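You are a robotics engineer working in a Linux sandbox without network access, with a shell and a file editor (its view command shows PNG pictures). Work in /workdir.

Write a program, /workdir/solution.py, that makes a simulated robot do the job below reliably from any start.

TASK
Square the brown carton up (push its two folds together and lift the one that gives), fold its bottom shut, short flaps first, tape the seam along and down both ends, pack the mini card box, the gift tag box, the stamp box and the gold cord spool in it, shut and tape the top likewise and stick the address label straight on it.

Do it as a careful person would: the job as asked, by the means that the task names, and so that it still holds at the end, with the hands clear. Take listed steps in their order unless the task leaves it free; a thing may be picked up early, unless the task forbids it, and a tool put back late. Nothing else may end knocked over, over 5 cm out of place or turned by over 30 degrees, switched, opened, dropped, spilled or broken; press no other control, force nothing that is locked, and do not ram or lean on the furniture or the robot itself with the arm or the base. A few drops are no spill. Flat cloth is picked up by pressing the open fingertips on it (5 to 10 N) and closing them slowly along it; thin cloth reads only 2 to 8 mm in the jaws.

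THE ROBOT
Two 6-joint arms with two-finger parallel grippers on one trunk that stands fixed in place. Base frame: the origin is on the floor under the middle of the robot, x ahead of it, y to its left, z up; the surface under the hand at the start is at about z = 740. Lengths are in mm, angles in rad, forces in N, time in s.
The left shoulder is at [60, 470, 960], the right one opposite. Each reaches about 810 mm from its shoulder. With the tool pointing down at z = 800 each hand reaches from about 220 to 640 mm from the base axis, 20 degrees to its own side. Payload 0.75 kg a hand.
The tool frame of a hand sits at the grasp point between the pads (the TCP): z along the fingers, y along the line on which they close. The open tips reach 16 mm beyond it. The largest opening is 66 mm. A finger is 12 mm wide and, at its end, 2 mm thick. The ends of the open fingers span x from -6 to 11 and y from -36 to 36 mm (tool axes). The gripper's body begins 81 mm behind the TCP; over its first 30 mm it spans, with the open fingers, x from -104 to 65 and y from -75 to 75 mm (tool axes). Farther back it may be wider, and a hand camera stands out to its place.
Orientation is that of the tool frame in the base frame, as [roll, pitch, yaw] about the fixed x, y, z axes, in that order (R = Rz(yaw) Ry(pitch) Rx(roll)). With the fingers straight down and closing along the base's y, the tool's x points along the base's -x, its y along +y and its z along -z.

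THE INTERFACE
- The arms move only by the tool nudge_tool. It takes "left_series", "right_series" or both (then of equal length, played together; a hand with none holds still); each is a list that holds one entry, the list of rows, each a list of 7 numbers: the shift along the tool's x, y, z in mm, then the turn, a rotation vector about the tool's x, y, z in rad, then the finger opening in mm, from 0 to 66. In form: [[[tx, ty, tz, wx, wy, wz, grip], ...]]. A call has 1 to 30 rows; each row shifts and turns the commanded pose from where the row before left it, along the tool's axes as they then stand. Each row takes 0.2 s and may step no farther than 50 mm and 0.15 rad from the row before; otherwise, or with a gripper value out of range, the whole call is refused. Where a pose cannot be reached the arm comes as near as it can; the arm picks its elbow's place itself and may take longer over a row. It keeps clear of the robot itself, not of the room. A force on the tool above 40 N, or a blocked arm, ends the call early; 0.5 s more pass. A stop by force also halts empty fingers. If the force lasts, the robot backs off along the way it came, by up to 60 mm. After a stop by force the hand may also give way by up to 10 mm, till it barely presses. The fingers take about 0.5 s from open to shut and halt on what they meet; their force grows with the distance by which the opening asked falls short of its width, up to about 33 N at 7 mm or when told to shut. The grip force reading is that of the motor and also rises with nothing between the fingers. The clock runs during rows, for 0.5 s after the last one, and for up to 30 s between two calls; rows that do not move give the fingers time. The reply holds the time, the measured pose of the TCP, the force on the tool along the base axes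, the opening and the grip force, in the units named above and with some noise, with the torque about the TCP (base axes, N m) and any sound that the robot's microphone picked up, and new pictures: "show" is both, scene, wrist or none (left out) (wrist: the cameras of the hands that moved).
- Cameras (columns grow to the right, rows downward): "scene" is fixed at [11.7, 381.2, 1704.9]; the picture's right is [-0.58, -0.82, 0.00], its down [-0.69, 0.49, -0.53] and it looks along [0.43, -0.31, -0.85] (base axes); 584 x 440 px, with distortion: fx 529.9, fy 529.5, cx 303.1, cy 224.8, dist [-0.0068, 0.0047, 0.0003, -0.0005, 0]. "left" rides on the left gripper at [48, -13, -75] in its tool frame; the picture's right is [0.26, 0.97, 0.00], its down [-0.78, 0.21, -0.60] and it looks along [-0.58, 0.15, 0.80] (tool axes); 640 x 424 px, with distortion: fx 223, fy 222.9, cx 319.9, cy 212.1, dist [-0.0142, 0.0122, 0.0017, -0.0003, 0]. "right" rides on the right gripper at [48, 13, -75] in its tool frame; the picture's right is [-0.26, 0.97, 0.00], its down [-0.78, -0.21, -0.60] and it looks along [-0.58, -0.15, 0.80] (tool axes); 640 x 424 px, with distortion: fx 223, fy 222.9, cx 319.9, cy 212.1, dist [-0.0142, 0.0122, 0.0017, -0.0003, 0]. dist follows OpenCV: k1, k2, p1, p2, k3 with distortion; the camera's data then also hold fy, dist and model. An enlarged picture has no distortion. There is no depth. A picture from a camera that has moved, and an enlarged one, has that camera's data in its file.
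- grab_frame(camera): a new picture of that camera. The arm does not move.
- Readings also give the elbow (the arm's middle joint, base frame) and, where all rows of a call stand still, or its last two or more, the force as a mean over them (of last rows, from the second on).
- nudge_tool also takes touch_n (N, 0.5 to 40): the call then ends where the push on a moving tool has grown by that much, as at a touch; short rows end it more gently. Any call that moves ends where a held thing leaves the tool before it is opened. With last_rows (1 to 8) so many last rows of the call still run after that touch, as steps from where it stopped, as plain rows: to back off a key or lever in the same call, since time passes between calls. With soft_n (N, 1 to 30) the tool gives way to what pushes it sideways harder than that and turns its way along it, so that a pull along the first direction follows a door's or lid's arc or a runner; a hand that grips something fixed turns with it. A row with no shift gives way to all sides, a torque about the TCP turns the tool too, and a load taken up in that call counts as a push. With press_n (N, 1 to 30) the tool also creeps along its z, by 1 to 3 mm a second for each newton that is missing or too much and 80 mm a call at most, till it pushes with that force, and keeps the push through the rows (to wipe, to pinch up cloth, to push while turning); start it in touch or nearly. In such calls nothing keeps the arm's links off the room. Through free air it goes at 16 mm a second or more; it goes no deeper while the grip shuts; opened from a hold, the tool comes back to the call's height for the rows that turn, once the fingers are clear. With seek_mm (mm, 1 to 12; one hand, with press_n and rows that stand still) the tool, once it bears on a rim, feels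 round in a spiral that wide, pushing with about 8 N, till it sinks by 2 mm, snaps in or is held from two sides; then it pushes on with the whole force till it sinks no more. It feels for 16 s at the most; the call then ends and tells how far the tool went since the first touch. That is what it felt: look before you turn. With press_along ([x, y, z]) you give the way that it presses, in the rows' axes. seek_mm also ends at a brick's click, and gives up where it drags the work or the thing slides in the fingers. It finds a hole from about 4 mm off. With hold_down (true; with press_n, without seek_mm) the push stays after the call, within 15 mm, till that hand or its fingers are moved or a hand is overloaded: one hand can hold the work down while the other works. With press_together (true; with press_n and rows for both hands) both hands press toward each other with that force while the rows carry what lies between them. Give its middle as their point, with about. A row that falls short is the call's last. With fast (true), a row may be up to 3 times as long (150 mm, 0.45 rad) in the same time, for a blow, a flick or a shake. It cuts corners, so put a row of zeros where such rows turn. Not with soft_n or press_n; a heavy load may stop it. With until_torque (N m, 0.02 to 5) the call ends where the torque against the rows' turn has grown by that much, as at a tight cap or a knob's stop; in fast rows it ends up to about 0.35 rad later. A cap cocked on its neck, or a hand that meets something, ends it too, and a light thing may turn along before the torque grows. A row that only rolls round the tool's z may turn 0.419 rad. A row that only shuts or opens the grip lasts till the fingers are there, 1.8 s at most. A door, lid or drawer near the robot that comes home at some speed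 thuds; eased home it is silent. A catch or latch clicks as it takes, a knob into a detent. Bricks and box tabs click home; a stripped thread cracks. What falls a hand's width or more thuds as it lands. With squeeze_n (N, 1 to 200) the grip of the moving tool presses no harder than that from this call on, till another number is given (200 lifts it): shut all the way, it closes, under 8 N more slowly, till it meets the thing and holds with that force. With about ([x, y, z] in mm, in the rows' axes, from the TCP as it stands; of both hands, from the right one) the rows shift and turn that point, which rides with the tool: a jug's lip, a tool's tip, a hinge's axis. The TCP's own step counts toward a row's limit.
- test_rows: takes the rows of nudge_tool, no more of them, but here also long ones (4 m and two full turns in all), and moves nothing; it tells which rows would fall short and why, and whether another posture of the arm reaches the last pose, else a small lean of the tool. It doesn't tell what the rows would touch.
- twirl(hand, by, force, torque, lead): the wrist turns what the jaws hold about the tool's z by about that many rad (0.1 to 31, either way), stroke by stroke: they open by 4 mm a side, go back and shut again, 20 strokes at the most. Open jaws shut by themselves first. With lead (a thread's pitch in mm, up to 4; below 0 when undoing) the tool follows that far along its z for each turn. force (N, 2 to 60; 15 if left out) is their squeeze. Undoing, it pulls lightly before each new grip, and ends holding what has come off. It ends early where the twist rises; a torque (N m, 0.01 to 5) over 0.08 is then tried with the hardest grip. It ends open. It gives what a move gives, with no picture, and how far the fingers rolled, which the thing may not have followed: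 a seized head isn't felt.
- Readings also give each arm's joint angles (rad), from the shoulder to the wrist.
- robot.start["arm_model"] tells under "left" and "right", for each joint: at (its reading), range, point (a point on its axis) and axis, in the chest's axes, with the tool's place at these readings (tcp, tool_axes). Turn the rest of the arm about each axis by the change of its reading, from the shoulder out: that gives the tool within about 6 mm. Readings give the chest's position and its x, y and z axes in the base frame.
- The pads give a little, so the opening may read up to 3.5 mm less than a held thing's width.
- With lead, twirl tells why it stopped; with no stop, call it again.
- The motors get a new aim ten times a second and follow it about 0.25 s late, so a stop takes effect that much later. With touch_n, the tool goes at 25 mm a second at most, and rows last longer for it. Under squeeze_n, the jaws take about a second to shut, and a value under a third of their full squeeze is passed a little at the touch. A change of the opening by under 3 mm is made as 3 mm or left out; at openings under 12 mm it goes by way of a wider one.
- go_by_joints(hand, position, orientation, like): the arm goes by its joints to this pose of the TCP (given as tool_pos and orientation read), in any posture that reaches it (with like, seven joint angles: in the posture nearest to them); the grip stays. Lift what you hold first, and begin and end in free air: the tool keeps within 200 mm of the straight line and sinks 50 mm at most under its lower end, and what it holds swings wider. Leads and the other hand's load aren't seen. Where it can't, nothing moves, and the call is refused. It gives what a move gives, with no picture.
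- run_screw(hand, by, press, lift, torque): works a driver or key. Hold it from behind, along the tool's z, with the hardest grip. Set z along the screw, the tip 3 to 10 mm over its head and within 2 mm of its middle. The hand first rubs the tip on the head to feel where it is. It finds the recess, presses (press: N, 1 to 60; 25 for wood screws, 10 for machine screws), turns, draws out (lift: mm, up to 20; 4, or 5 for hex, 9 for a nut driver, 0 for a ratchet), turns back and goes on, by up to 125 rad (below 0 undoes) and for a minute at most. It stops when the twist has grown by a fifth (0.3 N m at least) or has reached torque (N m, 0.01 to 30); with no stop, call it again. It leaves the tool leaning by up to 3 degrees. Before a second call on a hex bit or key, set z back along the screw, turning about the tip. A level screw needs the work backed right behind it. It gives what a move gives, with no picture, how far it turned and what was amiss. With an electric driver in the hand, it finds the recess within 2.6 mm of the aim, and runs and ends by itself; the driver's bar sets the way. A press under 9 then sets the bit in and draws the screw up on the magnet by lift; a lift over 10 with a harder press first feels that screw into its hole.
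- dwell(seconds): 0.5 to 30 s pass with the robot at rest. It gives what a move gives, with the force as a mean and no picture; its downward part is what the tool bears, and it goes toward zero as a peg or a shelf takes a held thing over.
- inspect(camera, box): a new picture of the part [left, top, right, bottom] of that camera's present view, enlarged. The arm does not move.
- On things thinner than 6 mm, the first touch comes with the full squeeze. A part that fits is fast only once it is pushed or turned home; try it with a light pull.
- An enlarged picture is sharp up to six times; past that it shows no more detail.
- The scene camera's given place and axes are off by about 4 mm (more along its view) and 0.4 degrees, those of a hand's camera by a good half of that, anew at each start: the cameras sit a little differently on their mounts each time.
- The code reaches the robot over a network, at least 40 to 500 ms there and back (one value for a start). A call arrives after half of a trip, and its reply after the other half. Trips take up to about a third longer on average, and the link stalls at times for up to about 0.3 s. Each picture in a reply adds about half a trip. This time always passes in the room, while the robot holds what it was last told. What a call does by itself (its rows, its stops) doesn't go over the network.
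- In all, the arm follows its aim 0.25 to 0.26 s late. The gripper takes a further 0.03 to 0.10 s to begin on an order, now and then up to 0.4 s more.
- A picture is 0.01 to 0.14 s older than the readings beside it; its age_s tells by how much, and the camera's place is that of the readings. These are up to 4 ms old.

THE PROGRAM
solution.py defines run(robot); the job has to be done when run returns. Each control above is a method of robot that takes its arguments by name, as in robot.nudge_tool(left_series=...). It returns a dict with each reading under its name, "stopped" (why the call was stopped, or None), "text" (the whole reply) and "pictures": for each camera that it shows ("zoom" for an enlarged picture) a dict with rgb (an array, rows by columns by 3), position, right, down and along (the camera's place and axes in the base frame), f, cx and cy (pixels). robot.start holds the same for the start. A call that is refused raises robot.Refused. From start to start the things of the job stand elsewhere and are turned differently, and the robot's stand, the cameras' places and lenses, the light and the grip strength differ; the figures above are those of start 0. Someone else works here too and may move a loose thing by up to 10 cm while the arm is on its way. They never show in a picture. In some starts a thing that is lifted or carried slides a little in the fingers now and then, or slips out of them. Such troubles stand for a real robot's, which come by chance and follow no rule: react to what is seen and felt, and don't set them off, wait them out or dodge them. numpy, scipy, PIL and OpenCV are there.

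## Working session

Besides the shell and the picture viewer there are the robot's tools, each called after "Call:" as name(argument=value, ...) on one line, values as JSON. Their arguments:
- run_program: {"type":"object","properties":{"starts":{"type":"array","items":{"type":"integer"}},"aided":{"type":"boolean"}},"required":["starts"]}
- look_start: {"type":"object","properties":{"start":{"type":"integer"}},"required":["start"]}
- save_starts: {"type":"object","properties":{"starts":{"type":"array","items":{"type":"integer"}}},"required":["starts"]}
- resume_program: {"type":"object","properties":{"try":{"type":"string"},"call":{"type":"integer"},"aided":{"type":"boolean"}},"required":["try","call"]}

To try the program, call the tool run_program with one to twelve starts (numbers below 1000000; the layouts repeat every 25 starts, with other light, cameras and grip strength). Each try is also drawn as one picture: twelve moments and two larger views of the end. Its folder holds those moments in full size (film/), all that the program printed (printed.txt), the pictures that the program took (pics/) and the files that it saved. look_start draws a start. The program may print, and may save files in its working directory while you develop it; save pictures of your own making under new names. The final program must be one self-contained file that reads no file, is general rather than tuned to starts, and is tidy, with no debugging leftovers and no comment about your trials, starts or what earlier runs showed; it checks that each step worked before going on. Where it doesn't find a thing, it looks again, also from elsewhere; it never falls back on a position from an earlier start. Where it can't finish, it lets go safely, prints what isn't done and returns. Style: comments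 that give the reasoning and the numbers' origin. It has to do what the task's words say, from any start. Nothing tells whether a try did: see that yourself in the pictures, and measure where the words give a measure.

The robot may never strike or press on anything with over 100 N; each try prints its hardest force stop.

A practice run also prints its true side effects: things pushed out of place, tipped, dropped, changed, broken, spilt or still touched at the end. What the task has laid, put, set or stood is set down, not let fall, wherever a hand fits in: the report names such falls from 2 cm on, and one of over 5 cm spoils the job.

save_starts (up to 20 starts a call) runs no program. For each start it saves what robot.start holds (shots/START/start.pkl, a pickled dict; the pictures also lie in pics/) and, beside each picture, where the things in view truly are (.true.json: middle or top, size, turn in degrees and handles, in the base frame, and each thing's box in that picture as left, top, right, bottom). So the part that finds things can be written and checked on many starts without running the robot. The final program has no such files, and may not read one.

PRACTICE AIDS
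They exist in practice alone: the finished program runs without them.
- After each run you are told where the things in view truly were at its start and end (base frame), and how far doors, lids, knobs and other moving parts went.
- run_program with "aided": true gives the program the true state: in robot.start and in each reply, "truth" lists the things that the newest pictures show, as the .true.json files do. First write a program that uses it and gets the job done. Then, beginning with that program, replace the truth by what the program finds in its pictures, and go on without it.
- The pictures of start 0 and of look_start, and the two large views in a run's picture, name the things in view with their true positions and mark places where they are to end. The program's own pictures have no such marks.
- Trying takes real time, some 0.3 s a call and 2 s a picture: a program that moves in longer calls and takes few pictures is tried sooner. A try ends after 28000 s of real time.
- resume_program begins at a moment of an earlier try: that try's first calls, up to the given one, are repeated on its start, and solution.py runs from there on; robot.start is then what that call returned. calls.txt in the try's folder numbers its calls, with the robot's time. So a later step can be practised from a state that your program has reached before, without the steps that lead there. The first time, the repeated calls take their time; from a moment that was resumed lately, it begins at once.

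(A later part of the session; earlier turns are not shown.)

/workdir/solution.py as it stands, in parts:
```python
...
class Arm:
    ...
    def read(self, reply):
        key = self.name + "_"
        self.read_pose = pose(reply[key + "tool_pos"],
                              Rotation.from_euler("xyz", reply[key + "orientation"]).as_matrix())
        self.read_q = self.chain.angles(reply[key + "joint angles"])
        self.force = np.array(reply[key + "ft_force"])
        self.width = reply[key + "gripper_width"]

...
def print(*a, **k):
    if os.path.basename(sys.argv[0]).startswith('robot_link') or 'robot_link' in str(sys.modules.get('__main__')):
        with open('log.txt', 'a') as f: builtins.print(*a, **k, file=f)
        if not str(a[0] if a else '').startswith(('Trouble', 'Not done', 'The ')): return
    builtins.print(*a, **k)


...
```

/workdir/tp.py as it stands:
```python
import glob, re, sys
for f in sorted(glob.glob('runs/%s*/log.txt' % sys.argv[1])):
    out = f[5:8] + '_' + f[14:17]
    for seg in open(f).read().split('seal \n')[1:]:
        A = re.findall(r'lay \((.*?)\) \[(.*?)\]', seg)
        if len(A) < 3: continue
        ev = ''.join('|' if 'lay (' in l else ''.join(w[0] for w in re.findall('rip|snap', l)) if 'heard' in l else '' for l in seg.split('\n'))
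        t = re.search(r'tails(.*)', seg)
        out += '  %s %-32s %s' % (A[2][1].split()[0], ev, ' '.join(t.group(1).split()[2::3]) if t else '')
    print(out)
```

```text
truly, at the end (base frame, mm): brown carton middle [373.0, -67.0, 871.0], turned -35.0 degrees; mini card box middle [526.0, 371.0, 761.0], turned -96.0 degrees; brown carton inside top [420.0, 0.0, 916.0], turned -35.0 degrees; gift tag box middle [436.0, 378.0, 758.0], turned -101.0 degrees; stamp box middle [355.0, 438.0, 759.0], turned -94.0 degrees; gold cord spool middle [342.0, 344.0, 761.0], turned 82.0 degrees; address label middle [331.0, -429.0, 815.0], turned -70.0 degrees; brown carton back bottom flap middle [449.0, 30.0, 922.0], turned to 90.3 degrees (shut 90.0, open 0.0); brown carton back wall middle [472.0, 64.0, 871.0], turned to 92.4 degrees (shut 90.0, open 0.0); red tape gun middle [274.0, 104.0, 1011.0], turned -38.0 degrees; brown carton right bottom flap middle [482.0, -41.0, 917.0], turned to 91.6 degrees (shut 90.0, open 0.0); brown carton front bottom flap middle [396.0, -33.0, 922.0], turned to 90.2 degrees (shut 90.0, open 0.0); brown carton left bottom flap middle [363.0, 38.0, 918.0], turned to 90.4 degrees (shut 90.0, open 0.0); brown carton right wall middle [514.0, -65.0, 871.0], turned to 87.6 degrees (shut 90.0, open 0.0); brown carton back top flap middle [472.0, 64.0, 780.0], turned to -0.5 degrees (shut 90.0, open 0.0); brown carton left wall middle [331.0, 63.0, 871.0], turned to 87.6 degrees (shut 90.0, open 0.0)
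truly, parts that move: brown carton back wall turns from 90 (shut) to 0 (open) degrees: 178 at the start, 45 to 178 on the way, 92.4 at the end; brown carton back bottom flap turns from 90 (shut) to 0 (open) degrees: 0 at the start, -43 to 90.3 on the way, 90.3 at the end; brown carton back top flap turns from 90 (shut) to 0 (open) degrees: 0 at the start, -1.3 to 0.4 on the way, -0.5 at the end; brown carton front bottom flap turns from 90 (shut) to 0 (open) degrees: 0 at the start, -48.5 to 90.3 on the way, 90.2 at the end; brown carton left wall turns from 90 (shut) to 0 (open) degrees: 2 at the start, 2 to 135 on the way, 87.6 at the end; brown carton left bottom flap turns from 90 (shut) to 0 (open) degrees: 0 at the start, 0 to 151.3 on the way, 90.4 at the end; brown carton front top flap turns from 90 (shut) to 0 (open) degrees: 0 at the start, 0 to 2.6 on the way, 2.6 at the end; brown carton left top flap turns from 90 (shut) to 0 (open) degrees: 0 at the start, 0 to 0 on the way, 0 at the end
Traceback (most recent call last):
  File "solution.py", line 3159, in run
    try: job.work()
         ~~~~~~~~^^
  File "solution.py", line 2924, in work
    if tries[stage] > TRIES or not (self.attempt(*step) or any(recoveries)):
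                                    ~~~~~~~~~~~~^^^^^^^
  File "solution.py", line 2909, in attempt
    action(*arguments)
    ~~~~~~^^^^^^^^^^^^
  File "solution.py", line 2584, in seal
    self.tape()
    ~~~~~~~~~^^
  File "solution.py", line 2570, in tape
    go((-170, depth, 50), (-170, 60, 60), speed=80)
              ^^^^^
NameError: name 'depth' is not defined

start 321: the program crashed; ended at 677 s after 312 calls; force stops 0; side effects: swap gun is still touched; swap back bottom is still touched; picture: runs/121_start321/film.png
truly, at the start (base frame, mm): brown carton middle [399.0, 60.0, 742.0], turned -84.0 degrees; mini card box middle [480.0, 320.0, 761.0], turned -90.0 degrees; brown carton inside top [355.0, 55.0, 823.0], turned -84.0 degrees; gift tag box middle [390.0, 319.0, 758.0], turned -95.0 degrees; stamp box middle [304.0, 370.0, 759.0], turned -88.0 degrees; gold cord spool middle [300.0, 275.0, 761.0], turned 88.0 degrees; address label middle [347.0, -482.0, 815.0], turned -93.0 degrees; goods tray middle [390.0, 324.0, 745.0], turned -92.0 degrees; brown carton back bottom flap middle [325.0, -109.0, 751.0], turned to 0.0 degrees (shut 90.0, open 0.0); brown carton front bottom flap middle [308.0, 50.0, 742.0], turned to 0.0 degrees (shut 90.0, open 0.0); brown carton left bottom flap middle [309.0, 81.0, 748.0], turned to 0.0 degrees (shut 90.0, open 0.0); brown carton left wall middle [396.0, 90.0, 748.0], turned to 2.0 degrees (shut 90.0, open 0.0); brown carton left top flap middle [483.0, 99.0, 748.0], turned to 0.0 degrees (shut 90.0, open 0.0); brown carton back wall middle [416.0, -99.0, 751.0], turned to 178.0 degrees (shut 90.0, open 0.0); brown carton front top flap middle [490.0, 69.0, 742.0], turned to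 0.0 degrees (shut 90.0, open 0.0); brown carton back top flap middle [506.0, -90.0, 751.0], turned to 0.0 degrees (shut 90.0, open 0.0)
truly, at the end (base frame, mm): brown carton middle [370.0, -88.0, 871.0], turned -35.0 degrees; mini card box middle [480.0, 320.0, 761.0], turned -90.0 degrees; brown carton inside top [418.0, -21.0, 916.0], turned -35.0 degrees; stamp box middle [304.0, 370.0, 759.0], turned -88.0 degrees; gold cord spool middle [300.0, 275.0, 761.0], turned 88.0 degrees; address label middle [347.0, -482.0, 815.0], turned -93.0 degrees; brown carton back bottom flap middle [447.0, 8.0, 922.0], turned to 90.3 degrees (shut 90.0, open 0.0); brown carton back wall middle [470.0, 42.0, 871.0], turned to 92.4 degrees (shut 90.0, open 0.0); red tape gun middle [278.0, 85.0, 1015.0], turned -36.0 degrees; brown carton right bottom flap middle [479.0, -63.0, 917.0], turned to 92.0 degrees (shut 90.0, open 0.0); brown carton front bottom flap middle [394.0, -55.0, 922.0], turned to 90.3 degrees (shut 90.0, open 0.0); brown carton left bottom flap middle [361.0, 17.0, 918.0], turned to 90.9 degrees (shut 90.0, open 0.0); brown carton right wall middle [511.0, -88.0, 871.0], turned to 87.6 degrees (shut 90.0, open 0.0); brown carton back top flap middle [470.0, 42.0, 780.0], turned to -0.6 degrees (shut 90.0, open 0.0); brown carton left wall middle [329.0, 42.0, 871.0], turned to 87.6 degrees (shut 90.0, open 0.0); brown carton left top flap middle [329.0, 42.0, 784.0], turned to -0.0 degrees (shut 90.0, open 0.0)
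truly, parts that move: brown carton back bottom flap turns from 90 (shut) to 0 (open) degrees: 0 at the start, -43.5 to 90.4 on the way, 90.3 at the end; brown carton front bottom flap turns from 90 (shut) to 0 (open) degrees: 0 at the start, -48.3 to 90.4 on the way, 90.3 at the end; brown carton left bottom flap turns from 90 (shut) to 0 (open) degrees: 0 at the start, 0 to 152 on the way, 90.9 at the end; brown carton left wall turns from 90 (shut) to 0 (open) degrees: 2 at the start, 2 to 135 on the way, 87.6 at the end; brown carton left top flap turns from 90 (shut) to 0 (open) degrees: 0 at the start, 0 to 0 on the way, -0 at the end; brown carton back wall turns from 90 (shut) to 0 (open) degrees: 178 at the start, 45 to 178 on the way, 92.4 at the end; brown carton front top flap turns from 90 (shut) to 0 (open) degrees: 0 at the start, -0.7 to 3.7 on the way, 3.7 at the end; brown carton back top flap turns from 90 (shut) to 0 (open) degrees: 0 at the start, -1.8 to 0.9 on the way, -0.6 at the end
Traceback (most recent call last):
  File "solution.py", line 3159, in run
    try: job.work()
         ~~~~~~~~^^
  File "solution.py", line 2924, in work
    if tries[stage] > TRIES or not (self.attempt(*step) or any(recoveries)):
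                                    ~~~~~~~~~~~~^^^^^^^
  File "solution.py", line 2909, in attempt
    action(*arguments)
    ~~~~~~^^^^^^^^^^^^
  File "solution.py", line 2584, in seal
    self.tape()
    ~~~~~~~~~^^
  File "solution.py", line 2570, in tape
    go((-170, depth, 50), (-170, 60, 60), speed=80)
              ^^^^^
NameError: name 'depth' is not defined

start 313: the program crashed; ended at 673 s after 316 calls; force stops 0; side effects: swap gun is still touched; swap back bottom is still touched; picture: runs/121_start313/film.png
truly, at the start (base frame, mm): brown carton middle [424.0, 158.0, 742.0], turned -76.0 degrees; mini card box middle [540.0, 424.0, 761.0], turned -101.0 degrees; brown carton inside top [380.0, 147.0, 823.0], turned -76.0 degrees; gift tag box middle [451.0, 439.0, 758.0], turned -106.0 degrees; stamp box middle [376.0, 504.0, 759.0], turned -99.0 degrees; gold cord spool middle [355.0, 412.0, 761.0], turned 77.0 degrees; address label middle [403.0, -336.0, 815.0], turned -91.0 degrees; brown carton back bottom flap middle [374.0, -19.0, 751.0], turned to 0.0 degrees (shut 90.0, open 0.0); brown carton front bottom flap middle [335.0, 136.0, 742.0], turned to 0.0 degrees (shut 90.0, open 0.0); brown carton left bottom flap middle [331.0, 166.0, 748.0], turned to 0.0 degrees (shut 90.0, open 0.0); brown carton back wall middle [463.0, 3.0, 751.0], turned to 178.0 degrees (shut 90.0, open 0.0); brown carton left wall middle [416.0, 187.0, 748.0], turned to 2.0 degrees (shut 90.0, open 0.0); goods tray middle [452.0, 443.0, 745.0], turned -103.0 degrees; brown carton back top flap middle [551.0, 25.0, 751.0], turned to 0.0 degrees (shut 90.0, open 0.0); brown carton front top flap middle [512.0, 180.0, 742.0], turned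 to 0.0 degrees (shut 90.0, open 0.0); brown carton left top flap middle [501.0, 209.0, 748.0], turned to 0.0 degrees (shut 90.0, open 0.0)
truly, at the end (base frame, mm): brown carton middle [379.0, -31.0, 871.0], turned -33.0 degrees; mini card box middle [540.0, 424.0, 761.0], turned -101.0 degrees; brown carton inside top [423.0, 37.0, 916.0], turned -33.0 degrees; gift tag box middle [451.0, 439.0, 758.0], turned -106.0 degrees; stamp box middle [376.0, 504.0, 759.0], turned -99.0 degrees; gold cord spool middle [355.0, 412.0, 761.0], turned 77.0 degrees; address label middle [403.0, -336.0, 815.0], turned -91.0 degrees; brown carton back bottom flap middle [451.0, 68.0, 922.0], turned to 90.4 degrees (shut 90.0, open 0.0); brown carton back wall middle [473.0, 102.0, 871.0], turned to 92.4 degrees (shut 90.0, open 0.0); red tape gun middle [283.0, 141.0, 1020.0], turned -36.0 degrees; brown carton right bottom flap middle [487.0, -2.0, 916.0], turned to 92.7 degrees (shut 90.0, open 0.0); brown carton front bottom flap middle [401.0, 3.0, 922.0], turned to 90.3 degrees (shut 90.0, open 0.0); brown carton left bottom flap middle [365.0, 73.0, 918.0], turned to 90.9 degrees (shut 90.0, open 0.0); brown carton right wall middle [520.0, -25.0, 871.0], turned to 87.6 degrees (shut 90.0, open 0.0); brown carton back top flap middle [473.0, 102.0, 780.0], turned to 0.7 degrees (shut 90.0, open 0.0); brown carton left wall middle [332.0, 96.0, 871.0], turned to 87.6 degrees (shut 90.0, open 0.0)
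truly, parts that move: brown carton back bottom flap turns from 90 (shut) to 0 (open) degrees: 0 at the start, -39.4 to 90.4 on the way, 90.4 at the end; brown carton front bottom flap turns from 90 (shut) to 0 (open) degrees: 0 at the start, -48.3 to 90.3 on the way, 90.3 at the end; brown carton left bottom flap turns from 90 (shut) to 0 (open) degrees: 0 at the start, 0 to 152 on the way, 90.9 at the end; brown carton back wall turns from 90 (shut) to 0 (open) degrees: 178 at the start, 45 to 178 on the way, 92.4 at the end; brown carton left wall turns from 90 (shut) to 0 (open) degrees: 2 at the start, 2 to 135 on the way, 87.6 at the end; brown carton back top flap turns from 90 (shut) to 0 (open) degrees: 0 at the start, -0.7 to 1.3 on the way, 0.7 at the end; brown carton front top flap turns from 90 (shut) to 0 (open) degrees: 0 at the start, -1.2 to 3 on the way, 3 at the end; brown carton left top flap turns from 90 (shut) to 0 (open) degrees: 0 at the start, 0 to 0 on the way, 0 at the end
Traceback (most recent call last):
  File "solution.py", line 3159, in run
    try: job.work()
         ~~~~~~~~^^
  File "solution.py", line 2924, in work
    if tries[stage] > TRIES or not (self.attempt(*step) or any(recoveries)):
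                                    ~~~~~~~~~~~~^^^^^^^
  File "solution.py", line 2909, in attempt
    action(*arguments)
    ~~~~~~^^^^^^^^^^^^
  File "solution.py", line 2584, in seal
    self.tape()
    ~~~~~~~~~^^
  File "solution.py", line 2570, in tape
    go((-170, depth, 50), (-170, 60, 60), speed=80)
              ^^^^^
NameError: name 'depth' is not defined

start 322: the program crashed; ended at 615 s after 334 calls; force stops 0; side effects: swap gun is still touched; swap back bottom is still touched; picture: runs/121_start322/film.png
truly, at the start (base frame, mm): brown carton middle [499.0, 164.0, 742.0], turned -103.0 degrees; mini card box middle [587.0, 410.0, 761.0], turned -89.0 degrees; brown carton inside top [456.0, 174.0, 823.0], turned -103.0 degrees; gift tag box middle [497.0, 407.0, 758.0], turned -94.0 degrees; stamp box middle [409.0, 456.0, 759.0], turned -87.0 degrees; gold cord spool middle [408.0, 361.0, 761.0], turned 89.0 degrees; address label middle [452.0, -427.0, 815.0], turned -104.0 degrees; brown carton back bottom flap middle [374.0, 29.0, 751.0], turned to 0.0 degrees (shut 90.0, open 0.0); brown carton right bottom flap middle [371.0, -1.0, 745.0], turned to -0.0 degrees (shut 90.0, open 0.0); brown carton back wall middle [463.0, 8.0, 751.0], turned to 178.0 degrees (shut 90.0, open 0.0); brown carton right wall middle [457.0, -21.0, 745.0], turned to 2.0 degrees (shut 90.0, open 0.0); goods tray middle [497.0, 412.0, 745.0], turned -91.0 degrees; brown carton front bottom flap middle [410.0, 185.0, 742.0], turned to 0.0 degrees (shut 90.0, open 0.0); brown carton left bottom flap middle [421.0, 213.0, 748.0], turned to 0.0 degrees (shut 90.0, open 0.0); brown carton right top flap middle [542.0, -41.0, 745.0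], turned to -0.0 degrees (shut 90.0, open 0.0); brown carton back top flap middle [552.0, -12.0, 751.0], turned to 0.0 degrees (shut 90.0, open 0.0)
truly, at the end (base frame, mm): brown carton middle [375.0, -94.0, 871.0], turned -34.0 degrees; mini card box middle [587.0, 410.0, 761.0], turned -89.0 degrees; brown carton inside top [420.0, -26.0, 916.0], turned -34.0 degrees; gift tag box middle [497.0, 407.0, 758.0], turned -94.0 degrees; stamp box middle [409.0, 456.0, 759.0], turned -87.0 degrees; gold cord spool middle [408.0, 361.0, 761.0], turned 89.0 degrees; address label middle [452.0, -427.0, 815.0], turned -104.0 degrees; brown carton back bottom flap middle [448.0, 5.0, 922.0], turned to 90.3 degrees (shut 90.0, open 0.0); brown carton back wall middle [471.0, 39.0, 871.0], turned to 92.4 degrees (shut 90.0, open 0.0); red tape gun middle [283.0, 79.0, 1020.0], turned -37.0 degrees; brown carton right bottom flap middle [483.0, -66.0, 917.0], turned to 92.4 degrees (shut 90.0, open 0.0); brown carton front bottom flap middle [397.0, -60.0, 922.0], turned to 90.3 degrees (shut 90.0, open 0.0); brown carton left bottom flap middle [363.0, 11.0, 918.0], turned to 90.5 degrees (shut 90.0, open 0.0); brown carton right wall middle [516.0, -90.0, 871.0], turned to 87.6 degrees (shut 90.0, open 0.0); brown carton left wall middle [330.0, 35.0, 871.0], turned to 87.6 degrees (shut 90.0, open 0.0); brown carton right top flap middle [516.0, -90.0, 784.0], turned to -0.0 degrees (shut 90.0, open 0.0)
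truly, parts that move: brown carton back bottom flap turns from 90 (shut) to 0 (open) degrees: 0 at the start, -39.8 to 90.4 on the way, 90.3 at the end; brown carton right bottom flap turns from 90 (shut) to 0 (open) degrees: -0 at the start, -1.6 to 154.9 on the way, 92.4 at the end; brown carton back wall turns from 90 (shut) to 0 (open) degrees: 178 at the start, 45 to 178 on the way, 92.4 at the end; brown carton right wall turns from 90 (shut) to 0 (open) degrees: 2 at the start, 2 to 135 on the way, 87.6 at the end; brown carton front bottom flap turns from 90 (shut) to 0 (open) degrees: 0 at the start, -49.1 to 90.4 on the way, 90.3 at the end; brown carton left bottom flap turns from 90 (shut) to 0 (open) degrees: 0 at the start, 0 to 151.7 on the way, 90.5 at the end; brown carton right top flap turns from 90 (shut) to 0 (open) degrees: -0 at the start, -0 to -0 on the way, -0 at the end; brown carton back top flap turns from 90 (shut) to 0 (open) degrees: 0 at the start, -0.2 to 1.7 on the way, 1.7 at the end
Traceback (most recent call last):
  File "solution.py", line 3159, in run
    try: job.work()
         ~~~~~~~~^^
  File "solution.py", line 2924, in work
    if tries[stage] > TRIES or not (self.attempt(*step) or any(recoveries)):
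                                    ~~~~~~~~~~~~^^^^^^^
  File "solution.py", line 2909, in attempt
    action(*arguments)
    ~~~~~~^^^^^^^^^^^^
  File "solution.py", line 2584, in seal
    self.tape()
    ~~~~~~~~~^^
  File "solution.py", line 2570, in tape
    go((-170, depth, 50), (-170, 60, 60), speed=80)
              ^^^^^
NameError: name 'depth' is not defined

start 325: the program crashed; ended at 600 s after 316 calls; force stops 0; side effects: swap gun is still touched; swap back bottom is still touched; picture: runs/121_start325/film.png
truly, at the start (base frame, mm): brown carton middle [409.0, 135.0, 742.0], turned -105.0 degrees; mini card box middle [572.0, 436.0, 761.0], turned -72.0 degrees; brown carton inside top [365.0, 146.0, 823.0], turned -105.0 degrees; gift tag box middle [487.0, 406.0, 758.0], turned -77.0 degrees; stamp box middle [389.0, 427.0, 759.0], turned -70.0 degrees; gold cord spool middle [416.0, 336.0, 761.0], turned 106.0 degrees; address label middle [396.0, -424.0, 815.0], turned -85.0 degrees; brown carton back bottom flap middle [280.0, 3.0, 751.0], turned to 0.0 degrees (shut 90.0, open 0.0); brown carton back wall middle [368.0, -20.0, 751.0], turned to 178.0 degrees (shut 90.0, open 0.0); brown carton front bottom flap middle [320.0, 158.0, 742.0], turned to 0.0 degrees (shut 90.0, open 0.0); brown carton left bottom flap middle [331.0, 186.0, 748.0], turned to 0.0 degrees (shut 90.0, open 0.0); brown carton back top flap middle [457.0, -43.0, 751.0], turned to 0.0 degrees (shut 90.0, open 0.0); brown carton left wall middle [416.0, 164.0, 748.0], turned to 2.0 degrees (shut 90.0, open 0.0); brown carton front top flap middle [497.0, 112.0, 742.0], turned to 0.0 degrees (shut 90.0, open 0.0); brown carton left top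 flap middle [501.0, 142.0, 748.0], turned to 0.0 degrees (shut 90.0, open 0.0); goods tray middle [486.0, 411.0, 745.0], turned -74.0 degrees
truly, at the end (base frame, mm): brown carton middle [382.0, -84.0, 871.0], turned -33.0 degrees; mini card box middle [572.0, 436.0, 761.0], turned -72.0 degrees; brown carton inside top [427.0, -16.0, 916.0], turned -33.0 degrees; gift tag box middle [487.0, 406.0, 758.0], turned -77.0 degrees; stamp box middle [389.0, 427.0, 759.0], turned -70.0 degrees; gold cord spool middle [416.0, 336.0, 761.0], turned 106.0 degrees; address label middle [396.0, -424.0, 815.0], turned -85.0 degrees; brown carton back bottom flap middle [454.0, 15.0, 922.0], turned to 90.3 degrees (shut 90.0, open 0.0); brown carton back wall middle [476.0, 50.0, 871.0], turned to 92.4 degrees (shut 90.0, open 0.0); red tape gun middle [288.0, 87.0, 1020.0], turned -33.0 degrees; brown carton front bottom flap middle [404.0, -50.0, 922.0], turned to 90.3 degrees (shut 90.0, open 0.0); brown carton left bottom flap middle [369.0, 20.0, 918.0], turned to 90.5 degrees (shut 90.0, open 0.0); brown carton right wall middle [523.0, -78.0, 871.0], turned to 87.6 degrees (shut 90.0, open 0.0); brown carton back top flap middle [476.0, 49.0, 780.0], turned to 0.8 degrees (shut 90.0, open 0.0); brown carton left wall middle [335.0, 43.0, 871.0], turned to 87.6 degrees (shut 90.0, open 0.0); brown carton left top flap middle [335.0, 43.0, 784.0], turned to 0.0 degrees (shut 90.0, open 0.0)
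truly, parts that move: brown carton back bottom flap turns from 90 (shut) to 0 (open) degrees: 0 at the start, -43.2 to 90.4 on the way, 90.3 at the end; brown carton back wall turns from 90 (shut) to 0 (open) degrees: 178 at the start, 45.4 to 178 on the way, 92.4 at the end; brown carton front bottom flap turns from 90 (shut) to 0 (open) degrees: 0 at the start, -48.2 to 90.4 on the way, 90.3 at the end; brown carton left bottom flap turns from 90 (shut) to 0 (open) degrees: 0 at the start, 0 to 151.4 on the way, 90.5 at the end; brown carton back top flap turns from 90 (shut) to 0 (open) degrees: 0 at the start, -1.6 to 0.8 on the way, 0.8 at the end; brown carton left wall turns from 90 (shut) to 0 (open) degrees: 2 at the start, 2 to 134.6 on the way, 87.6 at the end; brown carton front top flap turns from 90 (shut) to 0 (open) degrees: 0 at the start, -1 to 3.3 on the way, 3.3 at the end; brown carton left top flap turns from 90 (shut) to 0 (open) degrees: 0 at the start, 0 to 0 on the way, 0 at the end
Traceback (most recent call last):
  File "solution.py", line 3159, in run
    try: job.work()
         ~~~~~~~~^^
  File "solution.py", line 2924, in work
    if tries[stage] > TRIES or not (self.attempt(*step) or any(recoveries)):
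                                    ~~~~~~~~~~~~^^^^^^^
  File "solution.py", line 2909, in attempt
    action(*arguments)
    ~~~~~~^^^^^^^^^^^^
  File "solution.py", line 2584, in seal
    self.tape()
    ~~~~~~~~~^^
  File "solution.py", line 2570, in tape
    go((-170, depth, 50), (-170, 60, 60), speed=80)
              ^^^^^
NameError: name 'depth' is not defined

start 311: the program crashed; ended at 675 s after 314 calls; force stops 0; side effects: swap gun is still touched; swap back bottom is still touched; picture: runs/121_start311/film.png
truly, at the start (base frame, mm): brown carton middle [485.0, 12.0, 742.0], turned -89.0 degrees; mini card box middle [604.0, 282.0, 761.0], turned -86.0 degrees; brown carton inside top [441.0, 11.0, 823.0], turned -89.0 degrees; gift tag box middle [514.0, 274.0, 758.0], turned -91.0 degrees; stamp box middle [425.0, 319.0, 759.0], turned -84.0 degrees; gold cord spool middle [428.0, 224.0, 761.0], turned 92.0 degrees; address label middle [423.0, -536.0, 815.0], turned -72.0 degrees; brown carton back bottom flap middle [397.0, -150.0, 751.0], turned to 0.0 degrees (shut 90.0, open 0.0); brown carton right bottom flap middle [401.0, -180.0, 745.0], turned to -0.0 degrees (shut 90.0, open 0.0); brown carton front bottom flap middle [394.0, 10.0, 742.0], turned to 0.0 degrees (shut 90.0, open 0.0); brown carton left bottom flap middle [397.0, 40.0, 748.0], turned to 0.0 degrees (shut 90.0, open 0.0); brown carton back wall middle [488.0, -148.0, 751.0], turned to 178.0 degrees (shut 90.0, open 0.0); goods tray middle [514.0, 279.0, 745.0], turned -88.0 degrees; brown carton left wall middle [485.0, 42.0, 748.0], turned to 2.0 degrees (shut 90.0, open 0.0); brown carton back top flap middle [580.0, -146.0, 751.0],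 turned to 0.0 degrees (shut 90.0, open 0.0); red tape gun middle [482.0, -321.0, 769.0], turned 0.0 degrees
truly, at the end (base frame, mm): brown carton middle [378.0, -88.0, 871.0], turned -34.0 degrees; mini card box middle [604.0, 282.0, 761.0], turned -86.0 degrees; brown carton inside top [423.0, -20.0, 916.0], turned -34.0 degrees; gift tag box middle [514.0, 274.0, 758.0], turned -91.0 degrees; stamp box middle [425.0, 319.0, 759.0], turned -84.0 degrees; address label middle [423.0, -536.0, 815.0], turned -72.0 degrees; brown carton back bottom flap middle [452.0, 10.0, 922.0], turned to 90.3 degrees (shut 90.0, open 0.0); brown carton back wall middle [474.0, 44.0, 871.0], turned to 92.4 degrees (shut 90.0, open 0.0); red tape gun middle [279.0, 85.0, 1016.0], turned -37.0 degrees; brown carton right bottom flap middle [486.0, -60.0, 917.0], turned to 92.2 degrees (shut 90.0, open 0.0); brown carton front bottom flap middle [400.0, -54.0, 922.0], turned to 90.2 degrees (shut 90.0, open 0.0); brown carton left bottom flap middle [366.0, 16.0, 918.0], turned to 90.5 degrees (shut 90.0, open 0.0); brown carton right wall middle [519.0, -84.0, 871.0], turned to 87.6 degrees (shut 90.0, open 0.0); brown carton left wall middle [333.0, 40.0, 871.0], turned to 87.6 degrees (shut 90.0, open 0.0); brown carton right top flap middle [519.0, -84.0, 784.0], turned to 0.0 degrees (shut 90.0, open 0.0); brown carton front top flap middle [378.0, -87.0, 780.0], turned to 1.5 degrees (shut 90.0, open 0.0)
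truly, parts that move: brown carton back bottom flap turns from 90 (shut) to 0 (open) degrees: 0 at the start, -40.2 to 90.4 on the way, 90.3 at the end; brown carton right bottom flap turns from 90 (shut) to 0 (open) degrees: -0 at the start, -0.1 to 154 on the way, 92.2 at the end; brown carton front bottom flap turns from 90 (shut) to 0 (open) degrees: 0 at the start, -48.6 to 90.4 on the way, 90.2 at the end; brown carton left bottom flap turns from 90 (shut) to 0 (open) degrees: 0 at the start, 0 to 150.9 on the way, 90.5 at the end; brown carton back wall turns from 90 (shut) to 0 (open) degrees: 178 at the start, 45.1 to 178 on the way, 92.4 at the end; brown carton left wall turns from 90 (shut) to 0 (open) degrees: 2 at the start, 2 to 134.9 on the way, 87.6 at the end; brown carton back top flap turns from 90 (shut) to 0 (open) degrees: 0 at the start, -1.4 to 0.6 on the way, -0 at the end; brown carton right wall turns from 90 (shut) to 0 (open) degrees: 2 at the start, 2 to 134.9 on the way, 87.6 at the end
Traceback (most recent call last):
  File "solution.py", line 3159, in run
    try: job.work()
         ~~~~~~~~^^
  File "solution.py", line 2924, in work
    if tries[stage] > TRIES or not (self.attempt(*step) or any(recoveries)):
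                                    ~~~~~~~~~~~~^^^^^^^
  File "solution.py", line 2909, in attempt
    action(*arguments)
    ~~~~~~^^^^^^^^^^^^
  File "solution.py", line 2584, in seal
    self.tape()
    ~~~~~~~~~^^
  File "solution.py", line 2570, in tape
    go((-170, depth, 50), (-170, 60, 60), speed=80)
              ^^^^^
NameError: name 'depth' is not defined

start 319: the program crashed; ended at 669 s after 315 calls; force stops 0; side effects: swap gun is still touched; swap back bottom is still touched; picture: runs/121_start319/film.png
truly, at the start (base frame, mm): brown carton middle [466.0, 109.0, 742.0], turned -95.0 degrees; mini card box middle [595.0, 383.0, 761.0], turned -100.0 degrees; brown carton inside top [422.0, 113.0, 823.0], turned -95.0 degrees; gift tag box middle [506.0, 397.0, 758.0], turned -105.0 degrees; stamp box middle [430.0, 462.0, 759.0], turned -98.0 degrees; gold cord spool middle [410.0, 370.0, 761.0], turned 78.0 degrees; address label middle [435.0, -397.0, 815.0], turned -89.0 degrees; brown carton back bottom flap middle [361.0, -42.0, 751.0], turned to 0.0 degrees (shut 90.0, open 0.0); brown carton back wall middle [452.0, -50.0, 751.0], turned to 178.0 degrees (shut 90.0, open 0.0); brown carton left bottom flap middle [382.0, 147.0, 748.0], turned to 0.0 degrees (shut 90.0, open 0.0); goods tray middle [507.0, 402.0, 745.0], turned -102.0 degrees; brown carton front bottom flap middle [375.0, 117.0, 742.0], turned to 0.0 degrees (shut 90.0, open 0.0); brown carton back top flap middle [543.0, -58.0, 751.0], turned to 0.0 degrees (shut 90.0, open 0.0); brown carton left wall middle [469.0, 139.0, 748.0], turned to 2.0 degrees (shut 90.0, open 0.0); red tape gun middle [478.0, -239.0, 769.0], turned 3.0 degrees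; brown carton front top flap middle [557.0, 101.0, 742.0], turned to 0.0 degrees (shut 90.0, open 0.0)
truly, at the end (base frame, mm): brown carton middle [378.0, -94.0, 871.0], turned -34.0 degrees; mini card box middle [595.0, 383.0, 761.0], turned -100.0 degrees; brown carton inside top [424.0, -26.0, 916.0], turned -34.0 degrees; gift tag box middle [506.0, 397.0, 758.0], turned -105.0 degrees; stamp box middle [430.0, 462.0, 759.0], turned -98.0 degrees; gold cord spool middle [410.0, 370.0, 761.0], turned 78.0 degrees; address label middle [435.0, -397.0, 815.0], turned -89.0 degrees; brown carton back bottom flap middle [452.0, 4.0, 922.0], turned to 90.3 degrees (shut 90.0, open 0.0); brown carton back wall middle [475.0, 38.0, 871.0], turned to 92.4 degrees (shut 90.0, open 0.0); red tape gun middle [285.0, 78.0, 1020.0], turned -36.0 degrees; brown carton right bottom flap middle [487.0, -66.0, 916.0], turned to 92.5 degrees (shut 90.0, open 0.0); brown carton front bottom flap middle [401.0, -61.0, 922.0], turned to 90.3 degrees (shut 90.0, open 0.0); brown carton left bottom flap middle [366.0, 10.0, 918.0], turned to 91.0 degrees (shut 90.0, open 0.0); brown carton right wall middle [520.0, -90.0, 871.0], turned to 87.6 degrees (shut 90.0, open 0.0); brown carton back top flap middle [474.0, 38.0, 780.0], turned to 0.0 degrees (shut 90.0, open 0.0); brown carton left wall middle [333.0, 34.0, 871.0], turned to 87.6 degrees (shut 90.0, open 0.0)
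truly, parts that move: brown carton back bottom flap turns from 90 (shut) to 0 (open) degrees: 0 at the start, -42.6 to 90.4 on the way, 90.3 at the end; brown carton back wall turns from 90 (shut) to 0 (open) degrees: 178 at the start, 45 to 178 on the way, 92.4 at the end; brown carton left bottom flap turns from 90 (shut) to 0 (open) degrees: 0 at the start, 0 to 152 on the way, 91 at the end; brown carton front bottom flap turns from 90 (shut) to 0 (open) degrees: 0 at the start, -48.5 to 90.3 on the way, 90.3 at the end; brown carton back top flap turns from 90 (shut) to 0 (open) degrees: 0 at the start, -1.4 to 3.9 on the way, 0 at the end; brown carton left wall turns from 90 (shut) to 0 (open) degrees: 2 at the start, 2 to 135 on the way, 87.6 at the end; brown carton front top flap turns from 90 (shut) to 0 (open) degrees: 0 at the start, -3 to 4.1 on the way, 4.1 at the end; brown carton left top flap turns from 90 (shut) to 0 (open) degrees: 0 at the start, 0 to 0 on the way, -0 at the end
Traceback (most recent call last):
  File "solution.py", line 3159, in run
    try: job.work()
         ~~~~~~~~^^
  File "solution.py", line 2924, in work
    if tries[stage] > TRIES or not (self.attempt(*step) or any(recoveries)):
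                                    ~~~~~~~~~~~~^^^^^^^
  File "solution.py", line 2909, in attempt
    action(*arguments)
    ~~~~~~^^^^^^^^^^^^
  File "solution.py", line 2584, in seal
    self.tape()
    ~~~~~~~~~^^
  File "solution.py", line 2570, in tape
    go((-170, depth, 50), (-170, 60, 60), speed=80)
              ^^^^^
NameError: name 'depth' is not defined

start 320: the program crashed; ended at 589 s after 315 calls; force stops 0; side effects: swap gun is still touched; swap back bottom is still touched; picture: runs/121_start320/film.png
truly, at the start (base frame, mm): brown carton middle [432.0, 30.0, 742.0], turned -90.0 degrees; mini card box middle [505.0, 285.0, 761.0], turned -86.0 degrees; brown carton inside top [387.0, 30.0, 823.0], turned -90.0 degrees; gift tag box middle [416.0, 277.0, 758.0], turned -91.0 degrees; stamp box middle [326.0, 322.0, 759.0], turned -84.0 degrees; gold cord spool middle [329.0, 227.0, 761.0], turned 92.0 degrees; address label middle [346.0, -517.0, 815.0], turned -98.0 degrees; goods tray middle [415.0, 282.0, 745.0], turned -88.0 degrees; brown carton back bottom flap middle [340.0, -129.0, 751.0], turned to 0.0 degrees (shut 90.0, open 0.0); brown carton right bottom flap middle [343.0, -160.0, 745.0], turned to -0.0 degrees (shut 90.0, open 0.0); brown carton back wall middle [431.0, -130.0, 751.0], turned to 178.0 degrees (shut 90.0, open 0.0); brown carton left bottom flap middle [345.0, 60.0, 748.0], turned to 0.0 degrees (shut 90.0, open 0.0); brown carton left wall middle [432.0, 60.0, 748.0], turned to 2.0 degrees (shut 90.0, open 0.0); brown carton front bottom flap middle [341.0, 30.0, 742.0], turned to 0.0 degrees (shut 90.0, open 0.0); brown carton back top flap middle [522.0, -131.0, 751.0],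 turned to 0.0 degrees (shut 90.0, open 0.0); brown carton left top flap middle [520.0, 59.0, 748.0], turned to 0.0 degrees (shut 90.0, open 0.0)
truly, at the end (base frame, mm): brown carton middle [377.0, -90.0, 871.0], turned -33.0 degrees; mini card box middle [505.0, 285.0, 761.0], turned -86.0 degrees; brown carton inside top [421.0, -22.0, 916.0], turned -33.0 degrees; gift tag box middle [416.0, 277.0, 758.0], turned -91.0 degrees; stamp box middle [326.0, 322.0, 759.0], turned -84.0 degrees; gold cord spool middle [329.0, 227.0, 761.0], turned 92.0 degrees; address label middle [346.0, -517.0, 815.0], turned -98.0 degrees; brown carton back bottom flap middle [449.0, 10.0, 922.0], turned to 90.3 degrees (shut 90.0, open 0.0); brown carton back wall middle [471.0, 44.0, 871.0], turned to 92.4 degrees (shut 90.0, open 0.0); red tape gun middle [278.0, 76.0, 1021.0], turned -35.0 degrees; brown carton right bottom flap middle [485.0, -60.0, 917.0], turned to 91.6 degrees (shut 90.0, open 0.0); brown carton front bottom flap middle [399.0, -56.0, 922.0], turned to 90.3 degrees (shut 90.0, open 0.0); brown carton left bottom flap middle [363.0, 14.0, 918.0], turned to 90.9 degrees (shut 90.0, open 0.0); brown carton right wall middle [518.0, -84.0, 871.0], turned to 87.6 degrees (shut 90.0, open 0.0); brown carton left wall middle [330.0, 37.0, 871.0], turned to 87.6 degrees (shut 90.0, open 0.0); brown carton right top flap middle [518.0, -84.0, 784.0], turned to -0.0 degrees (shut 90.0, open 0.0)
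truly, parts that move: brown carton back bottom flap turns from 90 (shut) to 0 (open) degrees: 0 at the start, -40.5 to 90.4 on the way, 90.3 at the end; brown carton right bottom flap turns from 90 (shut) to 0 (open) degrees: -0 at the start, -0.1 to 153.6 on the way, 91.6 at the end; brown carton back wall turns from 90 (shut) to 0 (open) degrees: 178 at the start, 45 to 178 on the way, 92.4 at the end; brown carton left bottom flap turns from 90 (shut) to 0 (open) degrees: 0 at the start, 0 to 152.5 on the way, 90.9 at the end; brown carton left wall turns from 90 (shut) to 0 (open) degrees: 2 at the start, 2 to 135 on the way, 87.6 at the end; brown carton front bottom flap turns from 90 (shut) to 0 (open) degrees: 0 at the start, -48.3 to 90.3 on the way, 90.3 at the end; brown carton back top flap turns from 90 (shut) to 0 (open) degrees: 0 at the start, -1.2 to 1.9 on the way, 1.2 at the end; brown carton left top flap turns from 90 (shut) to 0 (open) degrees: 0 at the start, 0 to 0 on the way, 0 at the end
Traceback (most recent call last):
  File "solution.py", line 3159, in run
    try: job.work()
         ~~~~~~~~^^
  File "solution.py", line 2924, in work
    if tries[stage] > TRIES or not (self.attempt(*step) or any(recoveries)):
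                                    ~~~~~~~~~~~~^^^^^^^
  File "solution.py", line 2909, in attempt
    action(*arguments)
    ~~~~~~^^^^^^^^^^^^
  File "solution.py", line 2584, in seal
    self.tape()
    ~~~~~~~~~^^
  File "solution.py", line 2570, in tape
    go((-170, depth, 50), (-170, 60, 60), speed=80)
              ^^^^^
NameError: name 'depth' is not defined
```

```bash
cd /workdir && sed -i 's/go((-170, depth, 50), (-170, 60, 60), speed=80)/go((-170, low, 50), (-170, 60, 60), speed=80)/' src/h_job.py && cat > undef.py <<'EOF'
import symtable, builtins, sys
src = open('solution.py').read()
top = symtable.symtable(src, 'solution.py', 'exec')
known = {s.get_name() for s in top.get_symbols() if s.is_assigned() or s.is_imported() or s.is_namespace()} | set(dir(builtins))
def walk(t):
    for s in t.get_symbols():
        if s.is_referenced() and s.is_global() and s.get_name() not in known: print('UNDEFINED', t.get_name(), s.get_name())
    for c in t.get_children(): walk(c)
walk(top); print('names checked')
EOF
cat b.sh; echo "python3 undef.py" >> b.sh; sh b.sh; python3 tp.py 121; for r in runs/121_*; do echo $r $(grep heard $r/log.txt | tail -3 | tr -d '\n'); done
```

```text
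python3 build.py a_geom.py b_kin.py c_rig.py d_cal.py e_plan.py f_things.py g_see.py h_job.py x_dev.py x_truth.py x_exp.py x_main.py
names checked
121_234  78. |r|r||r|rr||rr|rr||r||rs         
121_274  77. ||r|r||rr||rr|rrr||r||s          
121_311  89. r||r||r|rr||rr|rr|r||r|rrs       
121_313  92. r||r||r|rr||r|rr|r|||rs          
121_319  90. r|r|r||r|rr||r|rr|r|||rs         
121_320  91. r||r||r|rr||rr|rr|r|r|r|rs       
121_321  81. r||r||r|rr||rr|rrr||r||rs        
121_322  90. r||r||r|rr||r|rr|r|r|r|rs        
121_325  89. r||r|r||rr||rr|rr||r|r|rs        
121_326  82. |r|r||r|rr||r|rrr||r||rs         
runs/121_start234 [call 310] heard: rip [call 312] heard: rip [call 314] heard: snap
runs/121_start274 [call 305] heard: rip, rip, rip [call 315] heard: rip [call 318] heard: snap
runs/121_start311 [call 311] heard: rip [call 312] heard: rip [call 314] heard: snap
runs/121_start313 [call 309] heard: rip [call 314] heard: rip [call 316] heard: snap
runs/121_start319 [call 308] heard: rip [call 312] heard: rip [call 315] heard: snap
runs/121_start320 [call 310] heard: rip [call 313] heard: rip [call 315] heard: snap
runs/121_start321 [call 307] heard: rip [call 309] heard: rip [call 312] heard: snap
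runs/121_start322 [call 329] heard: rip [call 332] heard: rip [call 334] heard: snap
runs/121_start325 [call 311] heard: rip [call 314] heard: rip [call 316] heard: snap
runs/121_start326 [call 308] heard: rip [call 310] heard: rip [call 312] heard: snap
```

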